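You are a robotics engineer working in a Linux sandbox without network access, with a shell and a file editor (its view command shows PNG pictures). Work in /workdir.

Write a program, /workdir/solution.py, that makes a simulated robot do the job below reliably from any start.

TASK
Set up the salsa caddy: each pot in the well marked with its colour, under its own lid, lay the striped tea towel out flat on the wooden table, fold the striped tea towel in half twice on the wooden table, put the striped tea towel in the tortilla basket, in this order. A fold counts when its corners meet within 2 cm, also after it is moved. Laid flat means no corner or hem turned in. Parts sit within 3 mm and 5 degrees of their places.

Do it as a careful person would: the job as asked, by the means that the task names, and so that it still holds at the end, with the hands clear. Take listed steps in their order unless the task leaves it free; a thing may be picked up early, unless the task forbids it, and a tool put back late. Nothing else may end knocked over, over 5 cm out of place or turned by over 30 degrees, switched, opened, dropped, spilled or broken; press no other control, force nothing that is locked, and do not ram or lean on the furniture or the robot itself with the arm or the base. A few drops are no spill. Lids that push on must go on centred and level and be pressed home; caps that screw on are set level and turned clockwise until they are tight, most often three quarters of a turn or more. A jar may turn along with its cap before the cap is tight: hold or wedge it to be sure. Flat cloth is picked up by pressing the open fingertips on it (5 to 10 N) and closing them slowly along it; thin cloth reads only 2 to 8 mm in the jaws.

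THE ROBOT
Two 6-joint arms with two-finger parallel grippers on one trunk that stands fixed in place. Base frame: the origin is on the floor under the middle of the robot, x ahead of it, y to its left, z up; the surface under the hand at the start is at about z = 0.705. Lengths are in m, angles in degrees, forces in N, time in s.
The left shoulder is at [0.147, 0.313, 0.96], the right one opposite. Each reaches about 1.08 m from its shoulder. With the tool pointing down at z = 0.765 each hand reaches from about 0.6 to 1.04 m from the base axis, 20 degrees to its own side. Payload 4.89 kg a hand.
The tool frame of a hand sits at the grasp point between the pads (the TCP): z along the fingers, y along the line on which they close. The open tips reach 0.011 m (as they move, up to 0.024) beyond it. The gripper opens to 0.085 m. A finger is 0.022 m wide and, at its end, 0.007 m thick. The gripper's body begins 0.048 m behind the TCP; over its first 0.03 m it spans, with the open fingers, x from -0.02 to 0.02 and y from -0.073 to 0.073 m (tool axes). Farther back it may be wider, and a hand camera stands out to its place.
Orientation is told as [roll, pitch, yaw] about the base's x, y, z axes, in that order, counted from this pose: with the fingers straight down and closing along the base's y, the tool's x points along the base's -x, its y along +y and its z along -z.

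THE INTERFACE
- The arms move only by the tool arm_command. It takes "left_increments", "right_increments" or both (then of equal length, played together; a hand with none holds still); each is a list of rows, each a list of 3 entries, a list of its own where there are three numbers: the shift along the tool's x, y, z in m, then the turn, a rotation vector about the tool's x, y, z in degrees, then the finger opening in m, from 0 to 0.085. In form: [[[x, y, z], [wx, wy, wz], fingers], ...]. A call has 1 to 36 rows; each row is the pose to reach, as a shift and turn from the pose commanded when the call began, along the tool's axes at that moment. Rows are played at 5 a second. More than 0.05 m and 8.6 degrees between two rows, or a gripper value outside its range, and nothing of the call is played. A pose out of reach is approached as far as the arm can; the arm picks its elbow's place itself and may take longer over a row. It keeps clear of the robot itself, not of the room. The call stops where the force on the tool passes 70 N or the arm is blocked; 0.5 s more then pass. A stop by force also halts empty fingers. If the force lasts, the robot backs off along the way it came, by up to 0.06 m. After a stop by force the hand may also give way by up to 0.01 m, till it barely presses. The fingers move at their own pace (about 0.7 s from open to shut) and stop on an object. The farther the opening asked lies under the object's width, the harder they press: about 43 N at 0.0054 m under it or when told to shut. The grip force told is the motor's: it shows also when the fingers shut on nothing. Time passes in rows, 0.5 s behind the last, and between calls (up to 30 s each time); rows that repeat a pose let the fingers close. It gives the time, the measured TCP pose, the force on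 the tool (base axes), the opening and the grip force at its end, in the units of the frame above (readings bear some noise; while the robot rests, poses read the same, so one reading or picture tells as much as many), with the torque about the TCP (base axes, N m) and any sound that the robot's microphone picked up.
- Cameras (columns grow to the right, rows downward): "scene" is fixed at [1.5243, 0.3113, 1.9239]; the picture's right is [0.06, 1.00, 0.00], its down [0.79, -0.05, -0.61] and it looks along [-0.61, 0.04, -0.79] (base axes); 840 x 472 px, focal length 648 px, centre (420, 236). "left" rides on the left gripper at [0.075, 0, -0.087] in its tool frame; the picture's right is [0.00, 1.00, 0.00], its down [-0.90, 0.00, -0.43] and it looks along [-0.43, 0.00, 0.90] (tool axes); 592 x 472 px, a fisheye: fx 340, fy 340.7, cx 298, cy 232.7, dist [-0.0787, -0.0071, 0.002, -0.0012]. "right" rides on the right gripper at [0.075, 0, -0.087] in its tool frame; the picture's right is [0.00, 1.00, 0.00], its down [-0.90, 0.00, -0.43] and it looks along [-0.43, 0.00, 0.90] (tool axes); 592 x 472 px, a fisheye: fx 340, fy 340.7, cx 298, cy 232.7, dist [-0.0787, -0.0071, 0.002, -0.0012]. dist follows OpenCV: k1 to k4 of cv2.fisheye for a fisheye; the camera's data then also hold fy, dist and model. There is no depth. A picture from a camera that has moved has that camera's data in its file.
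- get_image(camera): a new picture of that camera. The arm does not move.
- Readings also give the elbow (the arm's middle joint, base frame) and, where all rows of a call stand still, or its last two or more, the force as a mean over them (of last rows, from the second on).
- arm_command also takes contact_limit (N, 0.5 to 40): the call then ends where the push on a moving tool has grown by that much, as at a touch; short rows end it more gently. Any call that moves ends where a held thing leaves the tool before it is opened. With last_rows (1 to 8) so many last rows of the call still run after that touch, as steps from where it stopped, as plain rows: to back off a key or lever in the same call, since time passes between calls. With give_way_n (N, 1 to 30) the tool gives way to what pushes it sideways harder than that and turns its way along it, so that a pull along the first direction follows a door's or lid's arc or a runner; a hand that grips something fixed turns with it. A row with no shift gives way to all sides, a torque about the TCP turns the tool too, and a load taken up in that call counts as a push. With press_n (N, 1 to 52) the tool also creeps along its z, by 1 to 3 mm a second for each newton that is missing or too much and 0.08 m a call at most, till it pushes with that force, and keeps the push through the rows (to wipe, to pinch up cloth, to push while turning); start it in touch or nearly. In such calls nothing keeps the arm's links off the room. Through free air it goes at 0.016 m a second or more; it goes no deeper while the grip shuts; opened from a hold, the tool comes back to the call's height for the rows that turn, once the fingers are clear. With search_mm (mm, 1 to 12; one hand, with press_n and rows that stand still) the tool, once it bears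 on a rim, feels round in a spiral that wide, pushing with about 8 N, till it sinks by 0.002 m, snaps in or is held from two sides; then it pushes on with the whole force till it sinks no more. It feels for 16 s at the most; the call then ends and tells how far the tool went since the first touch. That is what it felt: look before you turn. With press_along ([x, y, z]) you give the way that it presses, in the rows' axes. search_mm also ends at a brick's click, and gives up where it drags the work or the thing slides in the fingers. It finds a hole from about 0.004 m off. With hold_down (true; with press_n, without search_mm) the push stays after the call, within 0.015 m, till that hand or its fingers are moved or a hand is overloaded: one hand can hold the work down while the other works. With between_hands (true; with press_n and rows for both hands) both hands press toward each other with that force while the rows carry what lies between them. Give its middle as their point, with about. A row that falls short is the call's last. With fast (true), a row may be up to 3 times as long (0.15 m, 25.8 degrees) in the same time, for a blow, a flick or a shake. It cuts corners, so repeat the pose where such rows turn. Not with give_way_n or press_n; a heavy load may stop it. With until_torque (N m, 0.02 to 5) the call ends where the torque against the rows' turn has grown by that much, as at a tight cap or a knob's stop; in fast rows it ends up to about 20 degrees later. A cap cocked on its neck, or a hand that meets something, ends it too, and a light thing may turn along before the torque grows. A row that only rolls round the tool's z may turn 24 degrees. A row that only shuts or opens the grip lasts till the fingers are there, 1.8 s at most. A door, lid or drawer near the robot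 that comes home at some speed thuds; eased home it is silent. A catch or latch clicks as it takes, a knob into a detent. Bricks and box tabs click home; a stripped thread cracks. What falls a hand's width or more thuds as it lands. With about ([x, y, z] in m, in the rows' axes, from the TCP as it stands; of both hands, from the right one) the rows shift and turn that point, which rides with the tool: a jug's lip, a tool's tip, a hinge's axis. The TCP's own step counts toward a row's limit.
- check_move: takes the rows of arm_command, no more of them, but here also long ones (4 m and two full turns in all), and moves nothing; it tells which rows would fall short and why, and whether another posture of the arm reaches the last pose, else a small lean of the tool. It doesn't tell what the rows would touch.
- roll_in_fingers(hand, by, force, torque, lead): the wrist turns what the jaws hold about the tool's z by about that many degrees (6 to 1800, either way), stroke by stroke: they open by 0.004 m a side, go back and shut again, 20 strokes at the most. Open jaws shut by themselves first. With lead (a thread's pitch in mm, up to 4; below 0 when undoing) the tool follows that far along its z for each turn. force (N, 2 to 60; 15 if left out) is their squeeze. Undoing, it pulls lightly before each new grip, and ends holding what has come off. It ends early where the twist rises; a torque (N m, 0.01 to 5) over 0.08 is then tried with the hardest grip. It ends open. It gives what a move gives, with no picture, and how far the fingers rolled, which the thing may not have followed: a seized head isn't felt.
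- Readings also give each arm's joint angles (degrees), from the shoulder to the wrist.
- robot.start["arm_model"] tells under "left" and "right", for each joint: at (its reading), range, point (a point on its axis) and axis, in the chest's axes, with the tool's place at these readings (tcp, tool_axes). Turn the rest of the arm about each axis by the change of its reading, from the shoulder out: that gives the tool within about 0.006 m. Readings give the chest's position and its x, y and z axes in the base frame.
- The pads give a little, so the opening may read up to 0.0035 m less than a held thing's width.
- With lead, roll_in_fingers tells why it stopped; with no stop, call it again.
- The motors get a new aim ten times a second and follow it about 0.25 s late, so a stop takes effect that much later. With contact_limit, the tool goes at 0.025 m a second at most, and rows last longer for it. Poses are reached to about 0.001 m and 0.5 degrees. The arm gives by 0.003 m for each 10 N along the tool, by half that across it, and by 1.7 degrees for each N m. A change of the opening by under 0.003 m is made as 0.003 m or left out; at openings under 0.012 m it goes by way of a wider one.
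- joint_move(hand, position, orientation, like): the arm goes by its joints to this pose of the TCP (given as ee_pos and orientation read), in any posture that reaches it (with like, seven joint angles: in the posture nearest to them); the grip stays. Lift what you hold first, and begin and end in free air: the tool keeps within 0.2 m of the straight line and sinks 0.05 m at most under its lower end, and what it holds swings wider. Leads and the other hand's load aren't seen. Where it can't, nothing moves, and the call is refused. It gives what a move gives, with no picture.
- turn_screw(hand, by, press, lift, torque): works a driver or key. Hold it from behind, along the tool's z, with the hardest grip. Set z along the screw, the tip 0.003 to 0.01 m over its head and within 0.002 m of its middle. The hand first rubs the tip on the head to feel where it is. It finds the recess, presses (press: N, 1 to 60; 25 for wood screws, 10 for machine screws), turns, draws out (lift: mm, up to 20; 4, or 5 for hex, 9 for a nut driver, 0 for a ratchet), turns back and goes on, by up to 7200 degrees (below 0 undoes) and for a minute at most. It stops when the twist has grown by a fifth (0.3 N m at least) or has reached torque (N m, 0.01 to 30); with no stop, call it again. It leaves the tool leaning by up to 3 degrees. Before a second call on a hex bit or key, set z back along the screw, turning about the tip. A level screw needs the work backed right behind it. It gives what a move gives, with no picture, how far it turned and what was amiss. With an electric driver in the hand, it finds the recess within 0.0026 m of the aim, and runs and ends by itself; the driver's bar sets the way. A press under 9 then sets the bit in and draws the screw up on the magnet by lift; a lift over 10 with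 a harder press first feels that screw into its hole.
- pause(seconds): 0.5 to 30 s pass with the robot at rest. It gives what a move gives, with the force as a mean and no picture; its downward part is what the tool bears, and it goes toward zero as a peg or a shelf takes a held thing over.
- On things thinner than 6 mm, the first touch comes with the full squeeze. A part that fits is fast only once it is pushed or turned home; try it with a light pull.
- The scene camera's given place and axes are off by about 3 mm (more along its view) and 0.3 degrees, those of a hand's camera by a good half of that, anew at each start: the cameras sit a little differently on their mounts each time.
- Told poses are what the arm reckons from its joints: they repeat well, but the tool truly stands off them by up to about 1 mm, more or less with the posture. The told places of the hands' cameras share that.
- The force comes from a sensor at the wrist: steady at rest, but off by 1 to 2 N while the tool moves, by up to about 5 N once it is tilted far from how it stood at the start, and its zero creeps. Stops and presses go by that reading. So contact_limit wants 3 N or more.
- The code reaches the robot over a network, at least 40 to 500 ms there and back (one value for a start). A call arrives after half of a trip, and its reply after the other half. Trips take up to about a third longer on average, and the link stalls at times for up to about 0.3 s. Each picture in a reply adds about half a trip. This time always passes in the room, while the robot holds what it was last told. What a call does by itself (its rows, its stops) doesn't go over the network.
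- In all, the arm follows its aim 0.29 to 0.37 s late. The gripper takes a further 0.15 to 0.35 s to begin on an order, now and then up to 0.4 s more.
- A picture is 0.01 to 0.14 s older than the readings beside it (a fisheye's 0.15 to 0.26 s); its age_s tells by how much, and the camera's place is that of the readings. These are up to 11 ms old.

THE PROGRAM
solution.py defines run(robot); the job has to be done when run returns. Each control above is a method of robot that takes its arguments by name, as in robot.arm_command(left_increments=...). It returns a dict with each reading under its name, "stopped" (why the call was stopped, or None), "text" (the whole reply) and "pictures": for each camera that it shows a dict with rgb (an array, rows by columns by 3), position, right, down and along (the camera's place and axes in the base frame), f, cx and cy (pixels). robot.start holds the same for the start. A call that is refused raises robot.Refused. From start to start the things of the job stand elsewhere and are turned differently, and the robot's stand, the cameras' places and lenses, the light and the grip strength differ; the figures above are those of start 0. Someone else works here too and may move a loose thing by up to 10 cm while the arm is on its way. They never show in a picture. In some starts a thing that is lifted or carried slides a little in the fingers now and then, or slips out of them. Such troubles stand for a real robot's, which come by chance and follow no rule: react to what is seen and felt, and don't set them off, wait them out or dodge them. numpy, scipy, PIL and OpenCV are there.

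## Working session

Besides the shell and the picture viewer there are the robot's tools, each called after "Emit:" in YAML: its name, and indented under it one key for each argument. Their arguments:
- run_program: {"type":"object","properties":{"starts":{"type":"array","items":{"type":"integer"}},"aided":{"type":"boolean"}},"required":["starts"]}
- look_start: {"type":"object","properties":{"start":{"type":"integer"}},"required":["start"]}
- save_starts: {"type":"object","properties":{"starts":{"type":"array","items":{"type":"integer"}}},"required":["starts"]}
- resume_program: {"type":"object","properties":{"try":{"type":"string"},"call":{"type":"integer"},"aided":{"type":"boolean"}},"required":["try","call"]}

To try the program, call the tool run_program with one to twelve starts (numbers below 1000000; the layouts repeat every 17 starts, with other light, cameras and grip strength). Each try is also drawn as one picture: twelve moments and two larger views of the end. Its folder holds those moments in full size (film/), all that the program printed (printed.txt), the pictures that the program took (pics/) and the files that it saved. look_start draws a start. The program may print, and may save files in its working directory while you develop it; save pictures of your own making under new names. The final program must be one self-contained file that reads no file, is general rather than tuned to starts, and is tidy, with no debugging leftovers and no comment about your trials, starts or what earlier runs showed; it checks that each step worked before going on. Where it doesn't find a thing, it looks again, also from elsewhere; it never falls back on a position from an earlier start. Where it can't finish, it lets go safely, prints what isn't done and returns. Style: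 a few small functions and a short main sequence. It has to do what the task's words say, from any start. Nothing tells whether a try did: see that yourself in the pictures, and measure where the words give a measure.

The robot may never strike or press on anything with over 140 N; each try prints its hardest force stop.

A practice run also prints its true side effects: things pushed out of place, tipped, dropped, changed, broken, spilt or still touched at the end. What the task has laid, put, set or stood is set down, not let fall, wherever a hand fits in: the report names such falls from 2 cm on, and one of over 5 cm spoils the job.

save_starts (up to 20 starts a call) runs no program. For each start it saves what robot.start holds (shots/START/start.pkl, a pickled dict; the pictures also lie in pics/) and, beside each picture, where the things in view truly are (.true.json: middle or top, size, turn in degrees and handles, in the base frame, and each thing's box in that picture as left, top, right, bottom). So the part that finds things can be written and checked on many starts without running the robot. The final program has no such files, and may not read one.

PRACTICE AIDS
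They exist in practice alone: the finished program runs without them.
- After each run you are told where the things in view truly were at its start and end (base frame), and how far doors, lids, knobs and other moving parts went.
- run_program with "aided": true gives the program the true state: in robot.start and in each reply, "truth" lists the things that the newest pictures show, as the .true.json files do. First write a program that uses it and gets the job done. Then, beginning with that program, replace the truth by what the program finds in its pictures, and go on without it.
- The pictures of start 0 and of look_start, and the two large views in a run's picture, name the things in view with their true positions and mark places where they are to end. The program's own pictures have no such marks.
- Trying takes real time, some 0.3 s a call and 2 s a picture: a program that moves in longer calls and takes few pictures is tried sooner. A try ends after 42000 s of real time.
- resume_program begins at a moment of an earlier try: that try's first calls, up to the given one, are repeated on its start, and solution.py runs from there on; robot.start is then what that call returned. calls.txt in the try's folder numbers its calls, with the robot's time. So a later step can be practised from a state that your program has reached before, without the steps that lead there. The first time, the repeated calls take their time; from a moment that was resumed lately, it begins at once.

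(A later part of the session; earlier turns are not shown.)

Emit:
run_program:
  starts: [0,11,16,14,1,8]
  aided: true

```text
start 0: the program ran to its end; ended at 173 s after 60 calls; force stops 0; side effects: none; picture: runs/004_start0/film.png
truly, at the start (base frame, m): salsa pot middle [0.709, 0.655, 0.738], turned 2.0 degrees; salsa lid middle [0.626, 0.592, 0.728], turned -94.0 degrees; salsa pot middle [0.727, 0.568, 0.738], turned 96.0 degrees; salsa lid middle [0.638, 0.796, 0.728], turned -56.0 degrees; salsa pot middle [0.729, 0.808, 0.735], turned -21.0 degrees; salsa lid middle [0.632, 0.678, 0.728], turned -94.0 degrees; striped tea towel middle [0.561, 0.314, 0.73], its own corners [[0.536, 0.28, 0.706], [0.52, 0.426, 0.706], [0.589, 0.386, 0.706], [0.626, 0.153, 0.706]], 23% lying open; wooden table top [0.736, 0.014, 0.705], turned 0.0 degrees; tortilla basket top [0.87, 0.339, 0.709], turned -99.0 degrees; teal gym shorts middle [0.52, -0.133, 0.74], its own corners (two of the hem, then the upper outer ends) [[0.569, -0.144, 0.706], [0.564, -0.027, 0.706], [0.453, -0.014, 0.71], [0.43, -0.162, 0.707]], the middle of its top edge [0.499, -0.056, 0.706], 18% lying open; coffee mill crank middle [0.74, -0.187, 0.903], turned to 0.0 degrees (shut 0.0, open 360.0); coffee mill middle [0.74, -0.12, 0.788], turned -90.0 degrees; coffee mill drawer middle [0.718, -0.12, 0.737], slid to 0.0 (shut 0.0, open 0.075); salsa caddy middle [0.517, 0.67, 0.717], turned -90.0 degrees; coffee pad middle [0.85, -0.025, 0.723], turned 0.0 degrees; coffee pad middle [0.85, -0.025, 0.711], turned 0.0 degrees
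truly, at the end (base frame, m): salsa pot middle [0.709, 0.655, 0.738], turned 2.0 degrees; salsa lid middle [0.626, 0.592, 0.728], turned -94.0 degrees; salsa pot middle [0.727, 0.568, 0.738], turned 96.0 degrees; salsa lid middle [0.638, 0.796, 0.728], turned -56.0 degrees; salsa pot middle [0.729, 0.808, 0.735], turned -21.0 degrees; salsa lid middle [0.632, 0.678, 0.728], turned -94.0 degrees; striped tea towel middle [0.609, 0.433, 0.714], its own corners [[0.472, 0.359, 0.706], [0.549, 0.396, 0.708], [0.671, 0.491, 0.707], [0.537, 0.299, 0.706]], 29% lying open; wooden table top [0.736, 0.014, 0.705], turned 0.0 degrees; tortilla basket top [0.87, 0.339, 0.709], turned -99.0 degrees; salsa caddy middle [0.517, 0.67, 0.717], turned -90.0 degrees; tortilla basket middle [0.87, 0.339, 0.725], turned -99.0 degrees; salsa pot board middle [0.68, 0.675, 0.709], turned -94.0 degrees; teal gym shorts middle [0.52, -0.133, 0.74], its own corners (two of the hem, then the upper outer ends) [[0.569, -0.144, 0.706], [0.564, -0.027, 0.706], [0.453, -0.014, 0.71], [0.43, -0.162, 0.707]], the middle of its top edge [0.499, -0.056, 0.706], 18% lying open; coffee pad middle [0.85, -0.025, 0.723], turned 0.0 degrees
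truly, parts that move: coffee mill crank turns from 0 (shut) to 360 (open) degrees: 0 at the start, 0 to 0 on the way, 0 at the end; coffee mill drawer slides from 0 (shut) to 75 (open) mm: 0 at the start, 0 to 0 on the way, 0 at the end

start 11: the program ran to its end; ended at 158 s after 59 calls; force stops 0; side effects: none; picture: runs/004_start11/film.png
truly, at the start (base frame, m): salsa pot middle [0.735, 0.58, 0.738], turned -90.0 degrees; salsa lid middle [0.624, 0.459, 0.728], turned -40.0 degrees; salsa pot middle [0.766, 0.445, 0.735], turned 34.0 degrees; salsa lid middle [0.621, 0.712, 0.726], turned -20.0 degrees; salsa pot middle [0.726, 0.699, 0.738], turned -149.0 degrees; salsa lid middle [0.639, 0.58, 0.728], turned -90.0 degrees; striped tea towel middle [0.569, 0.256, 0.729], its own corners [[0.554, 0.218, 0.706], [0.563, 0.37, 0.706], [0.601, 0.304, 0.706], [0.604, 0.1, 0.706]], 22% lying open; wooden table top [0.736, -0.087, 0.705], turned 0.0 degrees; tortilla basket top [0.876, 0.24, 0.709], turned -90.0 degrees; coffee mill crank middle [0.74, -0.287, 0.903], turned to 0.0 degrees (shut 0.0, open 360.0); salsa caddy middle [0.517, 0.57, 0.717], turned -90.0 degrees; teal gym shorts middle [0.52, -0.233, 0.74], its own corners (two of the hem, then the upper outer ends) [[0.569, -0.244, 0.706], [0.564, -0.127, 0.706], [0.453, -0.114, 0.71], [0.43, -0.262, 0.707]], the middle of its top edge [0.499, -0.156, 0.706], 18% lying open; coffee mill middle [0.74, -0.22, 0.788], turned -90.0 degrees; coffee mill drawer middle [0.718, -0.22, 0.737], slid to 0.0 (shut 0.0, open 0.075); coffee pad middle [0.85, -0.125, 0.723], turned 0.0 degrees
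truly, at the end (base frame, m): salsa pot middle [0.735, 0.58, 0.738], turned -90.0 degrees; salsa lid middle [0.624, 0.459, 0.728], turned -40.0 degrees; salsa pot middle [0.766, 0.445, 0.735], turned 34.0 degrees; salsa lid middle [0.621, 0.712, 0.726], turned -20.0 degrees; salsa pot middle [0.726, 0.699, 0.738], turned -149.0 degrees; salsa lid middle [0.639, 0.58, 0.728], turned -90.0 degrees; striped tea towel middle [0.634, 0.245, 0.712], its own corners [[0.647, 0.293, 0.71], [0.444, 0.352, 0.706], [0.721, 0.371, 0.71], [0.712, 0.005, 0.722]], 40% lying open; wooden table top [0.736, -0.087, 0.705], turned 0.0 degrees; tortilla basket top [0.876, 0.24, 0.709], turned -90.0 degrees; tortilla basket middle [0.876, 0.24, 0.725], turned -90.0 degrees; salsa caddy middle [0.517, 0.57, 0.717], turned -90.0 degrees; salsa pot board middle [0.687, 0.58, 0.709], turned -90.0 degrees
truly, parts that move: coffee mill crank turns from 0 (shut) to 360 (open) degrees: 0 at the start, 0 to 0 on the way, 0 at the end; coffee mill drawer slides from 0 (shut) to 75 (open) mm: 0 at the start, 0 to 0 on the way, 0 at the end

start 16: the program ran to its end; ended at 204 s after 68 calls; force stops 0; side effects: none; picture: runs/004_start16/film.png
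truly, at the start (base frame, m): salsa pot middle [0.737, 0.487, 0.738], turned -91.0 degrees; salsa lid middle [0.64, 0.403, 0.728], turned -91.0 degrees; salsa pot middle [0.743, 0.392, 0.738], turned -41.0 degrees; salsa lid middle [0.642, 0.575, 0.728], turned -91.0 degrees; salsa pot middle [0.752, 0.628, 0.734], turned -118.0 degrees; salsa lid middle [0.641, 0.489, 0.728], turned -91.0 degrees; striped tea towel middle [0.587, 0.211, 0.731], its own corners [[0.574, 0.172, 0.706], [0.567, 0.314, 0.706], [0.615, 0.276, 0.706], [0.62, 0.043, 0.706]], 21% lying open; wooden table top [0.736, -0.136, 0.705], turned 0.0 degrees; tortilla basket top [0.872, 0.19, 0.709], turned -90.0 degrees; coffee mill crank middle [0.74, -0.337, 0.903], turned to 0.0 degrees (shut 0.0, open 360.0); coffee mill middle [0.74, -0.27, 0.788], turned -90.0 degrees; coffee mill drawer middle [0.718, -0.27, 0.737], slid to 0.0 (shut 0.0, open 0.075); coffee pad middle [0.85, -0.175, 0.723], turned 0.0 degrees; teal gym shorts middle [0.52, -0.283, 0.74], its own corners (two of the hem, then the upper outer ends) [[0.569, -0.294, 0.706], [0.564, -0.177, 0.706], [0.453, -0.164, 0.71], [0.43, -0.312, 0.707]], the middle of its top edge [0.499, -0.206, 0.706], 18% lying open; coffee pad middle [0.85, -0.175, 0.711], turned 0.0 degrees; salsa caddy middle [0.517, 0.52, 0.717], turned -90.0 degrees
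truly, at the end (base frame, m): salsa pot middle [0.737, 0.487, 0.738], turned -91.0 degrees; salsa lid middle [0.659, 0.416, 0.728], turned -82.0 degrees; salsa pot middle [0.743, 0.392, 0.738], turned -41.0 degrees; salsa lid middle [0.642, 0.575, 0.728], turned -91.0 degrees; salsa pot middle [0.752, 0.628, 0.734], turned -118.0 degrees; salsa lid middle [0.641, 0.489, 0.728], turned -91.0 degrees; striped tea towel middle [0.519, 0.304, 0.717], its own corners [[0.484, 0.268, 0.706], [0.464, 0.393, 0.706], [0.711, 0.357, 0.706], [0.566, 0.353, 0.707]], 24% lying open; wooden table top [0.736, -0.136, 0.705], turned 0.0 degrees; tortilla basket top [0.872, 0.19, 0.709], turned -90.0 degrees; salsa caddy middle [0.517, 0.52, 0.717], turned -90.0 degrees; salsa pot board middle [0.689, 0.488, 0.709], turned -91.0 degrees; tortilla basket middle [0.872, 0.19, 0.725], turned -90.0 degrees
truly, parts that move: coffee mill crank turns from 0 (shut) to 360 (open) degrees: 0 at the start, 0 to 0 on the way, 0 at the end; coffee mill drawer slides from 0 (shut) to 75 (open) mm: 0 at the start, 0 to 0 on the way, 0 at the end

start 14: the program ran to its end; ended at 190 s after 78 calls; force stops 0; side effects: none; picture: runs/004_start14/film.png
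truly, at the start (base frame, m): salsa pot middle [0.785, 0.63, 0.738], turned -90.0 degrees; salsa lid middle [0.689, 0.544, 0.728], turned -90.0 degrees; salsa pot middle [0.764, 0.553, 0.738], turned 26.0 degrees; salsa lid middle [0.718, 0.761, 0.726], turned -48.0 degrees; salsa pot middle [0.803, 0.765, 0.735], turned -173.0 degrees; salsa lid middle [0.689, 0.63, 0.728], turned -90.0 degrees; striped tea towel middle [0.624, 0.237, 0.73], its own corners [[0.64, 0.226, 0.706], [0.582, 0.36, 0.706], [0.641, 0.321, 0.706], [0.636, 0.078, 0.706]], 22% lying open; wooden table top [0.786, -0.036, 0.705], turned 0.0 degrees; tortilla basket top [0.924, 0.313, 0.709], turned -102.0 degrees; teal gym shorts middle [0.57, -0.183, 0.74], its own corners (two of the hem, then the upper outer ends) [[0.619, -0.194, 0.706], [0.614, -0.077, 0.706], [0.503, -0.064, 0.71], [0.48, -0.212, 0.707]], the middle of its top edge [0.549, -0.106, 0.706], 18% lying open; coffee mill crank middle [0.79, -0.237, 0.903], turned to 0.0 degrees (shut 0.0, open 360.0); coffee mill drawer middle [0.768, -0.17, 0.737], slid to 0.0 (shut 0.0, open 0.075); coffee mill middle [0.79, -0.17, 0.788], turned -90.0 degrees; salsa caddy middle [0.567, 0.62, 0.717], turned -90.0 degrees; coffee pad middle [0.9, -0.075, 0.723], turned 0.0 degrees
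truly, at the end (base frame, m): salsa pot middle [0.785, 0.63, 0.738], turned -90.0 degrees; salsa lid middle [0.689, 0.544, 0.728], turned -90.0 degrees; salsa pot middle [0.764, 0.553, 0.738], turned 26.0 degrees; salsa lid middle [0.718, 0.761, 0.726], turned -48.0 degrees; salsa pot middle [0.803, 0.765, 0.735], turned -173.0 degrees; salsa lid middle [0.689, 0.63, 0.728], turned -90.0 degrees; striped tea towel middle [0.6, 0.227, 0.722], its own corners [[0.612, 0.203, 0.706], [0.545, 0.401, 0.706], [0.707, 0.296, 0.707], [0.575, 0.056, 0.706]], 31% lying open; wooden table top [0.786, -0.036, 0.705], turned 0.0 degrees; tortilla basket top [0.924, 0.313, 0.709], turned -102.0 degrees; salsa caddy middle [0.567, 0.62, 0.717], turned -90.0 degrees; teal gym shorts middle [0.57, -0.183, 0.74], its own corners (two of the hem, then the upper outer ends) [[0.619, -0.194, 0.706], [0.614, -0.077, 0.706], [0.503, -0.064, 0.71], [0.48, -0.212, 0.707]], the middle of its top edge [0.549, -0.106, 0.706], 18% lying open; coffee mill drawer middle [0.768, -0.17, 0.737], slid to 0.0 (shut 0.0, open 0.075); salsa pot board middle [0.737, 0.63, 0.709], turned -90.0 degrees; coffee mill middle [0.79, -0.17, 0.788], turned -90.0 degrees; coffee pad middle [0.9, -0.075, 0.723], turned 0.0 degrees; coffee pad middle [0.9, -0.075, 0.711], turned 0.0 degrees
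truly, parts that move: coffee mill crank turns from 0 (shut) to 360 (open) degrees: 0 at the start, 0 to 0 on the way, 0 at the end; coffee mill drawer slides from 0 (shut) to 75 (open) mm: 0 at the start, 0 to 0 on the way, 0 at the end

start 1: the program ran to its end; ended at 155 s after 64 calls; force stops 0; side effects: none; picture: runs/004_start1/film.png
truly, at the start (base frame, m): salsa pot middle [0.835, 0.53, 0.738], turned -90.0 degrees; salsa lid middle [0.746, 0.4, 0.727], turned 36.0 degrees; salsa pot middle [0.835, 0.444, 0.738], turned -90.0 degrees; salsa lid middle [0.752, 0.609, 0.728], turned -80.0 degrees; salsa pot middle [0.835, 0.616, 0.738], turned -90.0 degrees; salsa lid middle [0.739, 0.53, 0.728], turned -90.0 degrees; striped tea towel middle [0.657, 0.198, 0.732], its own corners [[0.635, 0.168, 0.706], [0.633, 0.309, 0.706], [0.696, 0.272, 0.726], [0.679, 0.057, 0.706]], 18% lying open; wooden table top [0.836, -0.136, 0.705], turned 0.0 degrees; tortilla basket top [0.961, 0.187, 0.709], turned -96.0 degrees; salsa caddy middle [0.617, 0.52, 0.717], turned -90.0 degrees; salsa pot board middle [0.787, 0.53, 0.709], turned -90.0 degrees; teal gym shorts middle [0.62, -0.283, 0.74], its own corners (two of the hem, then the upper outer ends) [[0.669, -0.294, 0.706], [0.664, -0.177, 0.706], [0.553, -0.164, 0.71], [0.53, -0.312, 0.707]], the middle of its top edge [0.599, -0.206, 0.706], 18% lying open; coffee mill crank middle [0.84, -0.337, 0.903], turned to 0.0 degrees (shut 0.0, open 360.0); coffee mill drawer middle [0.818, -0.27, 0.737], slid to 0.0 (shut 0.0, open 0.075); coffee mill middle [0.84, -0.27, 0.788], turned -90.0 degrees
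truly, at the end (base frame, m): salsa pot middle [0.835, 0.53, 0.738], turned -90.0 degrees; salsa lid middle [0.746, 0.4, 0.727], turned 36.0 degrees; salsa pot middle [0.835, 0.444, 0.738], turned -90.0 degrees; salsa lid middle [0.752, 0.609, 0.728], turned -80.0 degrees; salsa pot middle [0.835, 0.616, 0.738], turned -90.0 degrees; salsa lid middle [0.739, 0.53, 0.728], turned -90.0 degrees; striped tea towel middle [0.665, -0.04, 0.717], its own corners [[0.628, -0.082, 0.712], [0.692, 0.053, 0.706], [0.61, -0.033, 0.722], [0.717, -0.14, 0.706]], 25% lying open; wooden table top [0.836, -0.136, 0.705], turned 0.0 degrees; tortilla basket top [0.961, 0.187, 0.709], turned -96.0 degrees; teal gym shorts middle [0.62, -0.283, 0.74], its own corners (two of the hem, then the upper outer ends) [[0.669, -0.294, 0.706], [0.664, -0.177, 0.706], [0.553, -0.164, 0.71], [0.53, -0.312, 0.707]], the middle of its top edge [0.599, -0.206, 0.706], 18% lying open; coffee mill drawer middle [0.818, -0.27, 0.737], slid to 0.0 (shut 0.0, open 0.075); coffee mill middle [0.84, -0.27, 0.788], turned -90.0 degrees; coffee mill crank middle [0.84, -0.337, 0.903], turned to 0.0 degrees (shut 0.0, open 360.0); coffee pad middle [0.95, -0.175, 0.723], turned 0.0 degrees; coffee pad middle [0.95, -0.175, 0.711], turned 0.0 degrees; mug middle [0.794, -0.431, 0.751], turned 150.0 degrees
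truly, parts that move: coffee mill crank turns from 0 (shut) to 360 (open) degrees: 0 at the start, 0 to 0 on the way, 0 at the end; coffee mill drawer slides from 0 (shut) to 75 (open) mm: 0 at the start, 0 to 0 on the way, 0 at the end

start 8: the program ran to its end; ended at 146 s after 60 calls; force stops 0; side effects: none; picture: runs/004_start8/film.png
truly, at the start (base frame, m): salsa pot middle [0.685, 0.623, 0.738], turned 18.0 degrees; salsa lid middle [0.602, 0.464, 0.728], turned 112.0 degrees; salsa pot middle [0.713, 0.458, 0.738], turned -118.0 degrees; salsa lid middle [0.589, 0.666, 0.728], turned -90.0 degrees; salsa pot middle [0.696, 0.7, 0.738], turned 4.0 degrees; salsa lid middle [0.589, 0.58, 0.728], turned -90.0 degrees; striped tea towel middle [0.604, 0.187, 0.729], its own corners [[0.586, 0.158, 0.706], [0.581, 0.313, 0.706], [0.641, 0.274, 0.706], [0.611, 0.032, 0.706]], 20% lying open; wooden table top [0.686, -0.087, 0.705], turned 0.0 degrees; tortilla basket top [0.802, 0.242, 0.709], turned -81.0 degrees; salsa caddy middle [0.467, 0.57, 0.717], turned -90.0 degrees; coffee mill crank middle [0.69, -0.287, 0.903], turned to 0.0 degrees (shut 0.0, open 360.0); salsa pot board middle [0.637, 0.58, 0.709], turned -90.0 degrees; coffee mill middle [0.69, -0.22, 0.788], turned -90.0 degrees; teal gym shorts middle [0.47, -0.233, 0.74], its own corners (two of the hem, then the upper outer ends) [[0.519, -0.244, 0.706], [0.514, -0.127, 0.706], [0.403, -0.114, 0.71], [0.38, -0.262, 0.707]], the middle of its top edge [0.449, -0.156, 0.706], 18% lying open; coffee mill drawer middle [0.668, -0.22, 0.737], slid to 0.0 (shut 0.0, open 0.075); coffee pad middle [0.8, -0.125, 0.723], turned 0.0 degrees
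truly, at the end (base frame, m): salsa pot middle [0.685, 0.623, 0.738], turned 18.0 degrees; salsa lid middle [0.602, 0.464, 0.728], turned 113.0 degrees; salsa pot middle [0.713, 0.458, 0.738], turned -118.0 degrees; salsa lid middle [0.589, 0.666, 0.728], turned -90.0 degrees; salsa pot middle [0.696, 0.7, 0.738], turned 4.0 degrees; salsa lid middle [0.589, 0.58, 0.728], turned -90.0 degrees; striped tea towel middle [0.511, 0.363, 0.715], its own corners [[0.462, 0.398, 0.706], [0.589, 0.394, 0.706], [0.428, 0.319, 0.706], [0.5, 0.313, 0.708]], 25% lying open; wooden table top [0.686, -0.087, 0.705], turned 0.0 degrees; tortilla basket top [0.811, 0.237, 0.709], turned -82.0 degrees; salsa caddy middle [0.467, 0.57, 0.717], turned -90.0 degrees; salsa pot board middle [0.637, 0.58, 0.709], turned -90.0 degrees; tortilla basket middle [0.811, 0.237, 0.725], turned -82.0 degrees
truly, parts that move: coffee mill crank turns from 0 (shut) to 360 (open) degrees: 0 at the start, 0 to 0 on the way, 0 at the end; coffee mill drawer slides from 0 (shut) to 75 (open) mm: 0 at the start, 0 to 0 on the way, 0 at the end
```

```bash
cd /workdir; for s in 0 11 16 14 1 8; do echo "== $s $(head -1 runs/004_start$s/log.txt) $(tail -1 runs/004_start$s/log.txt)"; grep -v "^t=" runs/004_start$s/log.txt | sed '/^TEST/,$d' | grep TOWEL | sed 's/   TOWEL //; s/, / /g; s/0\././g' | cut -c1-150; done
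```

```text
== 0 06:39:24 07:02:21
[[.536 .28 .706] [.52 .426 .706] [.589 .386 .706] [.626 .153 .706]] sides [.147 .08  .236 .156] open .23 top .783
[[.536 .28 .706] [.52 .426 .706] [.589 .386 .706] [.626 .153 .706]] sides [.147 .08  .236 .156] open .23 top .783
[[.536 .28 .706] [.52 .426 .706] [.589 .386 .706] [.621 .144 .749]] sides [.147 .08  .248 .166] open .24 top .78
[[.537 .097 .72] [.571 .318 .706] [.488 .176 .709] [.521 .113 .994]] sides [.224 .165 .294 .275] open .18 top .994
[[.525 .101 .717] [.558 .315 .706] [.488 .177 .71] [.523 .109 .986]] sides [.217 .155 .286 .269] open .19 top .993
[[.531 .104 .717] [.558 .316 .706] [.488 .177 .71] [.523 .109 .986]] sides [.214 .156 .286 .269] open .2 top .993
[[.505 .095 .719] [.549 .321 .706] [.487 .169 .71] [.522 .11 .988]] sides [.231 .164 .286 .27 ] open .19 top .993
[[.512 .094 .719] [.548 .321 .706] [.487 .169 .71] [.522 .11 .987]] sides [.23  .164 .285 .269] open .2 top .993
[[.511 .088 .72] [.536 .317 .706] [.487 .168 .711] [.523 .109 .986]] sides [.231 .157 .284 .267] open .19 top .993
[[.501 -.008 .73] [.528 .294 .706] [.488 .152 .707] [.472 .01 1.003]] sides [.304 .148 .329 .275] open .26 top 1.006
[[.437 -.025 .706] [.528 .293 .706] [.493 .151 .706] [.657 .004 .717]] sides [.331 .146 .221 .222] open .36 top .75
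[[.437 -.025 .706] [.528 .293 .706] [.493 .151 .706] [.657 .004 .717]] sides [.331 .146 .221 .222] open .36 top .75
[[.437 -.023 .706] [.529 .292 .706] [.495 .146 .733] [.653 .005 .719]] sides [.328 .152 .212 .218] open .36 top .77
[[.506 .409 .766] [.54 .393 .781] [.488 .437 .969] [.445 .325 .788]] sides [.04  .2   .217 .106] open .11 top 1.009
[[.497 .433 .706] [.555 .427 .71] [.692 .496 .706] [.541 .33 .706]] sides [.058 .153 .224 .112] open .25 top .743
[[.496 .435 .706] [.554 .426 .71] [.692 .495 .707] [.535 .33 .706]] sides [.059 .154 .228 .112] open .25 top .747
[[.496 .435 .706] [.554 .426 .71] [.692 .495 .707] [.535 .33 .706]] sides [.059 .154 .228 .112] open .25 top .747
== 11 06:39:29 06:58:08
[[.554 .218 .706] [.563 .37 .706] [.601 .304 .706] [.604 .1 .706]] sides [.152 .076 .204 .128] open .22 top .778
[[.554 .218 .706] [.563 .37 .706] [.601 .304 .706] [.604 .1 .706]] sides [.152 .076 .204 .128] open .22 top .778
[[.554 .218 .706] [.563 .37 .706] [.602 .304 .706] [.601 .091 .706]] sides [.152 .077 .213 .135] open .23 top .778
[[.554 .218 .706] [.563 .37 .706] [.602 .304 .706] [.601 .091 .706]] sides [.152 .077 .213 .135] open .23 top .777
[[.554 .218 .706] [.563 .37 .706] [.602 .304 .706] [.594 .095 .747]] sides [.152 .077 .213 .136] open .22 top .776
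[[.579 .038 .753] [.561 .284 .706] [.538 .104 .706] [.53 .012 .991]] sides [.251 .181 .3   .244] open .21 top 1.008
[[.571 .046 .751] [.551 .296 .706] [.534 .107 .706] [.53 .012 .991]] sides [.255 .19  .3   .246] open .2 top 1.009
[[.571 .046 .751] [.551 .296 .706] [.534 .107 .706] [.53 .012 .991]] sides [.255 .19  .3   .246] open .2 top 1.009
[[.572 .042 .75] [.534 .291 .75] [.534 .106 .709] [.53 .012 .991]] sides [.252 .189 .297 .246] open .21 top 1.008
[[.468 .103 .801] [.471 .434 1.008] [.416 .273 .823] [.481 -.089 1.007]] sides [.39  .251 .411 .282] open .22 top 1.022
[[.45 .091 .707] [.669 .417 .706] [.469 .263 .706] [.658 -.088 .721]] sides [.393 .252 .399 .275] open .53 top .733
[[.45 .091 .707] [.669 .417 .706] [.469 .263 .706] [.658 -.088 .721]] sides [.393 .252 .399 .275] open .53 top .733
[[.453 .096 .707] [.665 .414 .706] [.468 .264 .756] [.658 -.088 .721]] sides [.382 .253 .402 .276] open .51 top .758
[[.465 .229 .938] [.544 .364 .773] [.483 .376 1.037] [.483 -.053 1.036]] sides [.227 .271 .429 .299] open .15 top 1.047
[[.61 .234 .71] [.437 .358 .706] [.7 .377 .719] [.695 -.052 .716]] sides [.213 .264 .429 .298] open .41 top .735
[[.624 .242 .708] [.44 .359 .706] [.736 .363 .721] [.694 -.053 .72]] sides [.218 .296 .418 .303] open .43 top .734
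[[.624 .242 .708] [.44 .359 .706] [.736 .363 .721] [.694 -.053 .72]] sides [.218 .296 .418 .303] open .43 top .734
== 16 06:39:29 07:10:16
[[.574 .172 .706] [.567 .314 .706] [.615 .276 .706] [.62 .043 .706]] sides [.142 .061 .233 .137] open .21 top .779
[[.574 .172 .706] [.567 .314 .706] [.615 .276 .706] [.62 .043 .706]] sides [.142 .061 .233 .137] open .21 top .779
[[.574 .172 .706] [.567 .314 .706] [.61 .271 .706] [.598 .039 .706]] sides [.142 .061 .232 .135] open .22 top .78
[[.574 .172 .706] [.567 .314 .706] [.61 .271 .706] [.598 .039 .706]] sides [.142 .061 .232 .135] open .22 top .78
[[.574 .172 .706] [.567 .314 .706] [.61 .271 .706] [.584 .036 .706]] sides [.142 .061 .236 .136] open .22 top .78
[[.574 .172 .706] [.567 .314 .706] [.61 .271 .706] [.584 .036 .706]] sides [.142 .061 .236 .136] open .22 top .78
[[.574 .172 .706] [.567 .314 .706] [.611 .271 .706] [.566 .037 .706]] sides [.142 .062 .238 .135] open .22 top .78
[[.574 .172 .706] [.567 .314 .706] [.611 .27 .706] [.567 .036 .706]] sides [.142 .062 .238 .136] open .23 top .779
[[.572 .171 .706] [.553 .313 .706] [.607 .273 .706] [.571 .039 .706]] sides [.143 .067 .237 .132] open .22 top .779
[[.572 .171 .706] [.553 .313 .706] [.608 .276 .707] [.572 .039 .706]] sides [.143 .066 .24  .132] open .23 top .777
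[[.571 .171 .706] [.546 .312 .706] [.601 .284 .706] [.574 .04 .706]] sides [.143 .062 .245 .131] open .23 top .78
[[.571 .171 .706] [.545 .313 .706] [.603 .288 .706] [.575 .04 .706]] sides [.144 .063 .25  .131] open .24 top .774
[[.568 .172 .706] [.512 .301 .727] [.594 .289 .706] [.585 .044 .706]] sides [.142 .085 .245 .129] open .24 top .789
[[.519 .27 .717] [.452 .379 .975] [.463 .386 .907] [.57 .342 .706]] sides [.288 .069 .232 .089] open .12 top 1.022
[[.545 .252 .706] [.636 .376 .739] [.587 .421 .736] [.578 .34 .706]] sides [.157 .067 .087 .094] open .21 top .761
[[.545 .252 .706] [.636 .376 .739] [.587 .421 .736] [.578 .34 .706]] sides [.157 .067 .087 .094] open .21 top .761
[[.545 .252 .706] [.632 .378 .747] [.587 .421 .776] [.578 .34 .706]] sides [.159 .069 .107 .094] open .21 top .787
[[.546 .257 .706] [.501 .313 .802] [.485 .349 1.056] [.552 .375 .706]] sides [.12  .257 .357 .118] open .11 top 1.065
[[.551 .257 .706] [.482 .367 .712] [.701 .348 .736] [.573 .374 .707]] sides [.13  .221 .134 .119] open .2 top .771
[[.551 .257 .706] [.478 .368 .711] [.736 .341 .708] [.572 .374 .707]] sides [.133 .259 .167 .119] open .22 top .771
[[.551 .257 .706] [.478 .368 .711] [.736 .341 .708] [.572 .374 .707]] sides [.133 .259 .167 .119] open .22 top .771
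== 14 06:39:23 06:57:26
[[.64 .226 .706] [.582 .36 .706] [.641 .321 .706] [.636 .078 .706]] sides [.146 .071 .243 .148] open .22 top .799
[[.64 .226 .706] [.582 .36 .706] [.641 .321 .706] [.636 .078 .706]] sides [.146 .071 .243 .148] open .22 top .799
[[.64 .226 .706] [.582 .36 .706] [.645 .32 .706] [.617 .08 .706]] sides [.146 .075 .242 .148] open .22 top .799
[[.64 .226 .706] [.582 .36 .706] [.645 .32 .706] [.617 .08 .706]] sides [.146 .075 .242 .148] open .22 top .799
[[.639 .227 .706] [.582 .36 .706] [.656 .319 .706] [.596 .084 .706]] sides [.145 .085 .243 .149] open .22 top .798
[[.639 .227 .706] [.582 .36 .706] [.656 .319 .706] [.596 .084 .706]] sides [.145 .085 .243 .149] open .22 top .798
[[.638 .227 .706] [.582 .36 .706] [.68 .313 .706] [.572 .089 .706]] sides [.144 .109 .249 .153] open .22 top .789
[[.638 .227 .706] [.582 .36 .706] [.68 .313 .706] [.572 .089 .706]] sides [.144 .109 .249 .153] open .22 top .789
[[.638 .227 .706] [.563 .344 .712] [.684 .314 .706] [.572 .089 .706]] sides [.139 .125 .251 .153] open .22 top .787
[[.638 .227 .706] [.568 .35 .706] [.684 .314 .706] [.572 .089 .706]] sides [.142 .121 .251 .153] open .22 top .787
[[.638 .227 .706] [.553 .35 .709] [.685 .314 .706] [.572 .089 .706]] sides [.15  .137 .252 .153] open .23 top .786
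[[.638 .227 .706] [.553 .35 .709] [.685 .314 .706] [.572 .089 .706]] sides [.15  .137 .252 .153] open .23 top .786
[[.637 .228 .706] [.54 .353 .711] [.685 .314 .706] [.572 .089 .706]] sides [.158 .15  .252 .153] open .23 top .784
[[.637 .228 .706] [.54 .353 .711] [.685 .314 .706] [.572 .089 .706]] sides [.158 .15  .252 .153] open .23 top .784
[[.637 .228 .706] [.54 .353 .711] [.685 .314 .706] [.572 .089 .706]] sides [.158 .15  .252 .153] open .23 top .784
[[.637 .228 .706] [.54 .353 .711] [.685 .314 .706] [.572 .089 .706]] sides [.158 .15  .252 .153] open .23 top .784
[[.637 .228 .706] [.54 .353 .711] [.685 .314 .706] [.572 .089 .706]] sides [.158 .15  .252 .153] open .23 top .784
[[.637 .228 .706] [.54 .353 .711] [.685 .314 .706] [.572 .089 .706]] sides [.158 .15  .252 .153] open .23 top .784
[[.637 .228 .706] [.54 .353 .711] [.685 .314 .706] [.572 .089 .706]] sides [.158 .15  .252 .153] open .23 top .784
[[.637 .228 .706] [.54 .353 .711] [.685 .314 .706] [.572 .089 .706]] sides [.158 .15  .252 .153] open .23 top .784
[[.637 .228 .706] [.54 .353 .711] [.685 .314 .706] [.572 .089 .706]] sides [.158 .15  .252 .153] open .23 top .784
[[.637 .228 .706] [.54 .353 .711] [.685 .314 .706] [.572 .089 .706]] sides [.158 .15  .252 .153] open .23 top .784
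[[.637 .228 .706] [.54 .353 .711] [.685 .314 .706] [.572 .089 .706]] sides [.158 .15  .252 .153] open .23 top .784
[[.637 .228 .706] [.54 .353 .711] [.685 .314 .706] [.572 .089 .706]] sides [.158 .15  .252 .153] open .23 top .784
[[.637 .228 .706] [.54 .353 .711] [.685 .314 .706] [.572 .089 .706]] sides [.158 .15  .252 .153] open .23 top .784
== 1 06:39:25 06:56:58
[[.635 .168 .706] [.633 .309 .706] [.696 .272 .726] [.679 .057 .706]] sides [.141 .076 .217 .119] open .18 top .778
[[.635 .168 .706] [.633 .309 .706] [.696 .272 .726] [.679 .057 .706]] sides [.141 .076 .217 .119] open .18 top .778
[[.635 .168 .706] [.632 .309 .706] [.703 .264 .722] [.655 .062 .725]] sides [.141 .086 .208 .11 ] open .17 top .775
[[.676 -.009 .706] [.651 .143 .707] [.603 -.042 .8] [.592 .007 .897]] sides [.154 .213 .109 .209] open .15 top 1.016
[[.67 -.014 .706] [.648 .148 .707] [.602 -.035 .798] [.592 .007 .896]] sides [.163 .209 .107 .206] open .15 top 1.016
[[.67 -.014 .706] [.648 .148 .707] [.602 -.035 .798] [.591 .007 .897]] sides [.163 .209 .108 .208] open .15 top 1.016
[[.67 -.014 .706] [.64 .147 .746] [.603 -.038 .798] [.592 .007 .897]] sides [.169 .196 .109 .207] open .12 top 1.016
[[.613 .069 .747] [.579 .386 1.002] [.614 .109 .889] [.576 -.143 .904]] sides [.408 .301 .255 .266] open .13 top 1.017
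[[.578 .072 .706] [.863 -.183 .706] [.702 -.025 .706] [.717 -.191 .706]] sides [.382 .226 .167 .297] open .37 top .782
[[.578 .072 .706] [.863 -.183 .706] [.702 -.025 .706] [.717 -.191 .706]] sides [.382 .226 .167 .297] open .37 top .782
[[.577 .071 .706] [.873 -.175 .706] [.7 -.023 .706] [.718 -.189 .706]] sides [.385 .23  .167 .296] open .38 top .778
[[.577 .071 .706] [.873 -.175 .706] [.7 -.023 .706] [.718 -.189 .706]] sides [.385 .23  .167 .296] open .38 top .778
[[.576 .071 .706] [.877 -.174 .706] [.7 -.021 .706] [.72 -.188 .706]] sides [.388 .234 .168 .296] open .38 top .777
[[.576 .071 .706] [.877 -.174 .706] [.7 -.021 .706] [.72 -.188 .706]] sides [.388 .234 .168 .296] open .38 top .777
[[.576 .071 .706] [.877 -.174 .706] [.7 -.021 .706] [.72 -.188 .706]] sides [.388 .234 .168 .296] open .38 top .776
[[.635 -.068 .735] [.613 .065 .706] [.556 -.066 .827] [.59 -.102 .932]] sides [.138 .187 .116 .205] open .12 top 1.053
[[.64 -.093 .714] [.691 .053 .706] [.607 -.051 .727] [.716 -.125 .706]] sides [.155 .135 .133 .083] open .24 top .747
[[.639 -.093 .714] [.691 .053 .706] [.605 -.051 .727] [.723 -.137 .706]] sides [.155 .137 .148 .095] open .25 top .746
[[.639 -.093 .714] [.691 .053 .706] [.605 -.051 .727] [.723 -.137 .706]] sides [.155 .137 .148 .095] open .25 top .746
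== 8 06:39:26 06:53:27
[[.586 .158 .706] [.581 .313 .706] [.641 .274 .706] [.611 .032 .706]] sides [.155 .072 .244 .128] open .2 top .787
[[.586 .158 .706] [.581 .313 .706] [.641 .274 .706] [.611 .032 .706]] sides [.155 .072 .244 .128] open .2 top .787
[[.586 .156 .706] [.581 .313 .706] [.658 .267 .706] [.629 .028 .706]] sides [.157 .09  .241 .135] open .19 top .785
[[.586 .156 .706] [.581 .313 .706] [.659 .266 .706] [.631 .023 .71]] sides [.157 .091 .245 .14 ] open .21 top .785
[[.586 .155 .706] [.582 .313 .706] [.672 .253 .706] [.643 .021 .707]] sides [.158 .108 .234 .146] open .21 top .783
[[.586 .155 .706] [.583 .313 .706] [.671 .255 .706] [.651 .021 .71]] sides [.158 .105 .235 .149] open .22 top .783
[[.586 .155 .706] [.583 .313 .706] [.671 .257 .706] [.665 .027 .71]] sides [.158 .104 .23  .15 ] open .22 top .783
[[.586 .155 .706] [.583 .313 .706] [.671 .257 .706] [.665 .027 .71]] sides [.158 .104 .23  .15 ] open .22 top .783
[[.586 .155 .706] [.581 .308 .753] [.669 .261 .706] [.665 .027 .71]] sides [.16  .11  .234 .15 ] open .23 top .782
[[.496 .365 .706] [.436 .431 1.014] [.431 .311 .725] [.595 .274 .71]] sides [.321 .313 .169 .135] open .17 top 1.018
[[.496 .365 .706] [.625 .419 .733] [.442 .293 .718] [.594 .277 .71]] sides [.142 .223 .153 .132] open .26 top .766
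[[.496 .365 .706] [.625 .419 .733] [.442 .293 .718] [.594 .277 .71]] sides [.142 .223 .153 .132] open .26 top .766
[[.496 .355 .706] [.627 .42 .731] [.441 .275 .724] [.591 .268 .711]] sides [.148 .236 .151 .129] open .26 top .764
[[.461 .404 .729] [.517 .394 .72] [.432 .325 .774] [.469 .338 .873]] sides [.058 .122 .106 .159] open .12 top 1.04
[[.463 .393 .706] [.586 .396 .706] [.427 .315 .706] [.508 .313 .714]] sides [.123 .178 .081 .092] open .23 top .754
[[.463 .393 .706] [.587 .397 .706] [.429 .316 .706] [.508 .313 .714]] sides [.124 .178 .079 .092] open .23 top .753
[[.463 .393 .706] [.587 .397 .706] [.429 .316 .706] [.508 .313 .714]] sides [.124 .178 .079 .092] open .23 top .753
```

```bash
cd /workdir; for s in 16 14 0; do echo == $s; grep "^t=" runs/004_start$s/log.txt | head -16 | sed 's/aim=\[[^]]*\] //; s/ stop=None//; s/, / /g; s/o=\[[^]]*\] //' | cut -c1-130; done; for s in 0 11 16 14 1 8; do echo "== $s"; grep -E "^RES" runs/004_start$s/log.txt | sed 's/, / /g'; done
```

```text
== 16
t=3.8 real=8.4 right at=[0.6157 0.0711 0.7354] F=[0.6 -0.5 0.8] open=0.0404 g=0.0
t=12.1 real=53.5 right at=[0.616 0.0709 0.7314] F=[2.1 0.2 6.9] open=0.0 g=30.8
t=13.4 real=9.3 right at=[0.6159 0.0707 0.7685] F=[0.6 -0.1 -0.3] open=0.0 g=31.4
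t=15.2 real=4.2 right at=[0.6153 0.0706 0.7882] F=[0.8 0.1 -0.3] open=0.04 g=0.0
t=16.6 real=5.1 right at=[0.5968 0.0706 0.7321] F=[-0.1 -0.5 1.5] open=0.04 g=0.0
t=25.6 real=64.9 right at=[0.5975 0.071 0.7321] F=[1.2 -0.5 5.9] open=0.0068 g=5.4
t=26.9 real=9.1 right at=[0.5963 0.0708 0.7687] F=[0.3 0.5 -0.4] open=0.0 g=26.4 stop=stopped in row 2 (right hand): the held thin
t=28.6 real=2.9 right at=[0.5964 0.0708 0.7889] F=[0.3 -0.1 -0.3] open=0.04 g=0.0
t=30.1 real=3.7 right at=[0.5861 0.0723 0.7342] F=[0.3 -0.6 1.0] open=0.04 g=0.1
t=34.2 real=25.3 right at=[0.5867 0.072 0.7317] F=[2.2 -0.5 6.5] open=0.0008 g=43.1
t=35.5 real=8.8 right at=[0.5867 0.0722 0.7684] F=[0.5 0.0 -0.6] open=0.0008 g=42.4
t=37.2 real=8.8 right at=[0.5863 0.0722 0.7881] F=[0.5 -0.4 0.2] open=0.0408 g=0.0
t=41.1 real=7.5 left at=[0.5358 0.4237 0.9197] F=[0.5 -0.8 0.2] open=0.0396 g=0.0
t=41.1 real=7.5 right at=[0.5069 0.1036 1.2569] F=[0.8 -0.8 0.2] open=0.0 g=35.1
t=44.6 real=8.4 right at=[0.5367 -0.0166 1.016] F=[0.5 -0.1 1.3] open=0.0 g=35.4
t=46.9 real=7.7 left at=[0.5647 0.2856 0.7356] F=[-0.2 -0.3 2.0] open=0.0396 g=0.1
== 14
t=3.5 real=8.6 right at=[0.6343 0.1064 0.7349] F=[0.4 -0.9 0.1] open=0.0405 g=0.0
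t=11.4 real=53.5 right at=[0.6353 0.1069 0.7329] F=[1.2 0.7 6.5] open=0.0067 g=7.7
t=12.6 real=10.2 right at=[0.6343 0.106 0.7688] F=[0.6 -0.9 -0.1] open=0.0 g=24.3 stop=stopped in row 2 (right hand): the held thi
t=14.2 real=3.6 right at=[0.6339 0.1056 0.7885] F=[0.1 -0.1 -0.2] open=0.04 g=0.1
t=15.5 real=5.4 right at=[0.6184 0.1121 0.7354] F=[0.4 -0.7 0.2] open=0.04 g=0.0
t=18.0 real=16.0 right at=[0.6197 0.1125 0.7325] F=[2.2 -1.4 6.0] open=0.0 g=23.2
t=19.1 real=7.7 right at=[0.6184 0.1125 0.7684] F=[0.3 -0.5 -0.2] open=0.0 g=22.3
t=20.6 real=3.6 right at=[0.6182 0.1121 0.7885] F=[0.8 -0.9 -0.2] open=0.04 g=0.0
t=21.9 real=4.2 right at=[0.6013 0.119 0.7319] F=[-0.3 -0.7 1.6] open=0.04 g=0.4
t=29.7 real=48.9 right at=[0.6019 0.1188 0.7328] F=[1.3 0.1 6.2] open=0.0 g=2.3
t=30.9 real=6.9 right at=[0.601 0.1188 0.7686] F=[0.4 -0.1 0.1] open=0.0 g=2.4
t=32.4 real=2.7 right at=[0.6014 0.1196 0.7893] F=[0.5 -0.5 -0.6] open=0.04 g=0.1
t=36.2 real=8.9 left at=[0.5862 0.5237 0.9197] F=[-0.2 0.4 -0.3] open=0.04 g=0.0
t=36.2 real=8.9 right at=[0.5583 0.2065 1.2563] F=[0.2 -1.1 -1.3] open=0.0 g=23.9
t=39.5 real=8.5 right at=[0.5859 0.085 1.0162] F=[0.3 -0.8 -0.4] open=0.0 g=24.5
t=41.8 real=6.9 left at=[0.5826 0.3316 0.7351] F=[-0.1 0.2 0.6] open=0.04 g=0.0
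== 0
t=4.1 real=9.4 right at=[0.6164 0.18 0.7348] F=[-0.1 0.0 0.3] open=0.04 g=0.1
t=12.1 real=51.0 right at=[0.6167 0.1798 0.7311] F=[0.8 1.1 5.7] open=0.0011 g=42.9
t=13.4 real=14.0 right at=[0.6165 0.1794 0.7676] F=[-0.2 0.1 -0.8] open=0.0011 g=42.3
t=17.6 real=29.8 left at=[0.5355 0.5739 0.92] F=[-0.4 0.3 0.4] open=0.0396 g=0.1
t=17.6 real=29.8 right at=[0.5088 0.2558 1.2574] F=[0.6 -2.0 -2.0] open=0.0007 g=43.0
t=21.2 real=24.4 right at=[0.5377 0.1348 1.0173] F=[0.1 -0.3 -0.5] open=0.0007 g=42.8
t=24.2 real=17.0 left at=[0.5656 0.2901 0.735] F=[-0.2 -0.6 0.6] open=0.0396 g=0.0
t=32.6 real=74.0 left at=[0.5658 0.2904 0.7324] F=[0.6 -0.3 7.5] open=0.0072 g=10.6
t=34.6 real=13.6 left at=[0.5655 0.2904 0.7698] F=[0.0 -0.7 -0.7] open=0.0014 g=43.0
t=36.5 real=12.4 left at=[0.5652 0.2905 0.7899] F=[0.3 -0.1 -0.6] open=0.0403 g=0.1
t=38.0 real=9.9 left at=[0.5534 0.2837 0.7325] F=[-0.5 -0.3 1.5] open=0.0403 g=0.4
t=46.2 real=80.5 left at=[0.5544 0.2837 0.7322] F=[-0.6 0.2 8.2] open=0.0068 g=5.6
t=48.3 real=21.7 left at=[0.5535 0.2838 0.7699] F=[0.1 -0.6 -0.7] open=0.0025 g=42.3
t=50.1 real=11.1 left at=[0.5536 0.2836 0.7899] F=[0.5 0.1 -0.8] open=0.0403 g=0.0
t=51.7 real=10.9 left at=[0.5452 0.2855 0.7324] F=[0.3 -0.2 0.8] open=0.0403 g=0.1
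t=60.5 real=96.0 left at=[0.5454 0.2853 0.7322] F=[-0.1 -0.6 7.2] open=0.0047 g=8.8
== 0
RES (0 0.016 0.012 0.04 5 7) {'right': ([-0.016 -0.0 -0.025] 0.0025 42.8) 'left': ([-0.01 0.004 -0.039] 0.0025 43.4)}
RES (45 0.016 0.016 0.02 1 9) {'right': ([-0.016 -0.027 -0.069] 0.0 0.0) 'left': ([-0.025 0.002 -0.074] 0.0014 0.9)}
RES (45 0.021 0.021 0.04 5 7) {'right': ([-0.023 -0.019 -0.03] 0.0025 13.4) 'left': ([-0.028 0.007 -0.075] 0.0 34.0)}
RES (45 0.021 0.021 0.04 1 7) {'right': ([-0.016 -0.021 -0.026] 0.0025 42.6) 'left': ([-0.033 -0.033 -0.073] 0.0014 43.0)}
RES (45 0.016 0.016 0.03 3 7) {'right': ([-0.017 -0.013 -0.104] 0.0 31.6) 'left': ([-0.026 -0.025 -0.113] 0.0 30.9)}
RES (90 0.015 0.02 0.04 5 7) {'right': ([-0.018 -0.012 -0.087] 0.0 34.5) 'left': ([-0.026 -0.022 -0.096] 0.0 34.9)}
== 11
RES (90 0.022 0.02 0.03 3 7) {'right': ([0.003 -0.024 -0.029] 0.0021 23.1) 'left': ([-0.014 0.022 -0.033] 0.0031 4.4)}
RES (0 0.016 0.022 0.03 3 7) {'right': ([-0.015 -0.005 -0.027] 0.0023 5.7) 'left': ([-0.012 -0.0 -0.032] 0.0023 9.2)}
RES (0 0.016 0.012 0.04 5 7) {'right': ([-0.017 0.004 -0.056] 0.0 11.3) 'left': ([0.003 0.009 -0.044] 0.0021 22.4)}
RES (45 0.016 0.016 0.02 1 9) {'right': ([-0.015 0.014 -0.113] 0.0 18.5) 'left': ([-0.008 0.014 -0.121] 0.0 17.3)}
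RES (45 0.021 0.021 0.04 5 7) {'right': ([-0.013 0.015 -0.135] 0.0 18.7) 'left': ([-0.012 0.017 -0.132] 0.0 18.8)}
RES (45 0.021 0.021 0.04 1 7) {'right': ([-0.012 0.016 -0.152] 0.0 18.2) 'left': ([-0.016 0.018 -0.135] 0.0 18.2)}
== 16
RES (45 0.021 0.021 0.04 5 7) {'right': ([-0.023 -0.027 -0.074] 0.004 43.8) 'left': ([-0.025 0.025 -0.03] 0.002 43.9)}
RES (45 0.021 0.021 0.04 1 7) {'right': ([-0.022 -0.017 -0.076] 0.006 21.2) 'left': ([-0.004 0.021 -0.043] 0.002 43.9)}
RES (45 0.016 0.016 0.03 3 7) {'right': ([-0.023 -0.019 -0.076] 0.0028 20.5) 'left': ([0.001 0.018 -0.047] 0.002 42.6)}
RES (90 0.015 0.02 0.04 5 7) {'right': ([-0.018 -0.02 -0.077] 0.0048 5.1) 'left': ([-0.016 0.009 -0.048] 0.002 28.8)}
RES (90 0.022 0.02 0.03 3 7) {'right': ([-0.02 -0.018 -0.076] 0.0052 43.7) 'left': ([-0.017 0.003 -0.072] 0.0 2.4)}
RES (0 0.016 0.022 0.03 3 7) {'right': ([-0.016 -0.022 -0.076] 0.002 19.0) 'left': ([-0.004 0.019 -0.073] 0.0 35.3)}
== 14
RES (90 0.022 0.02 0.03 3 7) {'right': ([-0.037 -0.014 -0.072] 0.0 23.7) 'left': ([-0.033 -0.003 -0.066] 0.002 5.1)}
RES (0 0.016 0.022 0.03 3 7) {'right': ([-0.004 -0.015 -0.038] 0.0025 13.8) 'left': ([-0.011 0.005 -0.04] 0.002 29.6)}
RES (0 0.016 0.012 0.04 5 7) {'right': ([-0.011 -0.007 -0.035] 0.0025 29.6) 'left': ([-0.005 0.006 -0.035] 0.0025 29.5)}
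RES (45 0.016 0.016 0.02 1 9) {'right': ([-0.018 -0.023 -0.07] 0.0 24.8) 'left': ([-0.019 0.024 -0.071] 0.0 23.9)}
RES (45 0.021 0.021 0.04 5 7) {'right': ([-0.016 -0.026 -0.024] 0.0025 29.8) 'left': ([-0.009 0.019 -0.04] 0.0025 30.3)}
RES (45 0.021 0.021 0.04 1 7) {'right': ([-0.014 -0.017 -0.026] 0.0035 4.8) 'left': ([-0.01 0.023 -0.024] 0.0027 29.5)}
== 1
RES (45 0.021 0.021 0.04 1 7) {'right': ([-0.022 -0.021 -0.075] 0.0023 7.2) 'left': ([0.011 -0.053 -0.107] 0.0 20.7)}
RES (45 0.016 0.016 0.03 3 7) {'right': ([-0.023 -0.012 -0.102] 0.0 19.7) 'left': ([-0.016 -0.043 -0.152] 0.0 19.1)}
RES (90 0.015 0.02 0.04 5 7) {'right': ([-0.023 -0.013 -0.119] 0.0 18.8) 'left': ([-0.016 -0.043 -0.175] 0.0 20.1)}
RES (90 0.022 0.02 0.03 3 7) {'right': ([-0.022 -0.011 -0.155] 0.0 20.1) 'left': ([-0.017 -0.044 -0.215] 0.0 18.3)}
RES (0 0.016 0.022 0.03 3 7) {'right': ([-0.022 -0.012 -0.19] 0.0 19.1) 'left': ([-0.016 -0.039 -0.248] 0.0 20.4)}
RES (0 0.016 0.012 0.04 5 7) {'right': ([-0.022 -0.012 -0.218] 0.0 20.4) 'left': ([-0.017 -0.041 -0.277] 0.0 20.8)}
== 8
RES (45 0.016 0.016 0.03 3 7) {'right': ([-0.018 0.023 -0.081] 0.0 34.0) 'left': ([-0.015 0.021 -0.075] 0.0 0.2)}
RES (90 0.015 0.02 0.04 5 7) {'right': ([-0.021 0.03 -0.112] 0.0 33.8) 'left': ([-0.016 0.021 -0.108] 0.0 33.9)}
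RES (90 0.022 0.02 0.03 3 7) {'right': ([-0.021 0.029 -0.146] 0.0 33.8) 'left': ([-0.017 0.02 -0.139] 0.0 33.7)}
RES (0 0.016 0.022 0.03 3 7) {'right': ([-0.022 0.029 -0.183] 0.0 33.7) 'left': ([-0.017 0.022 -0.17] 0.0 33.8)}
RES (0 0.016 0.012 0.04 5 7) {'right': ([-0.021 0.03 -0.213] 0.0 32.9) 'left': ([-0.016 0.02 -0.189] 0.0 33.4)}
RES (45 0.016 0.016 0.02 1 9) {'right': ([-0.021 0.028 -0.252] 0.0 33.7) 'left': ([-0.016 0.019 -0.197] 0.0 33.8)}
```

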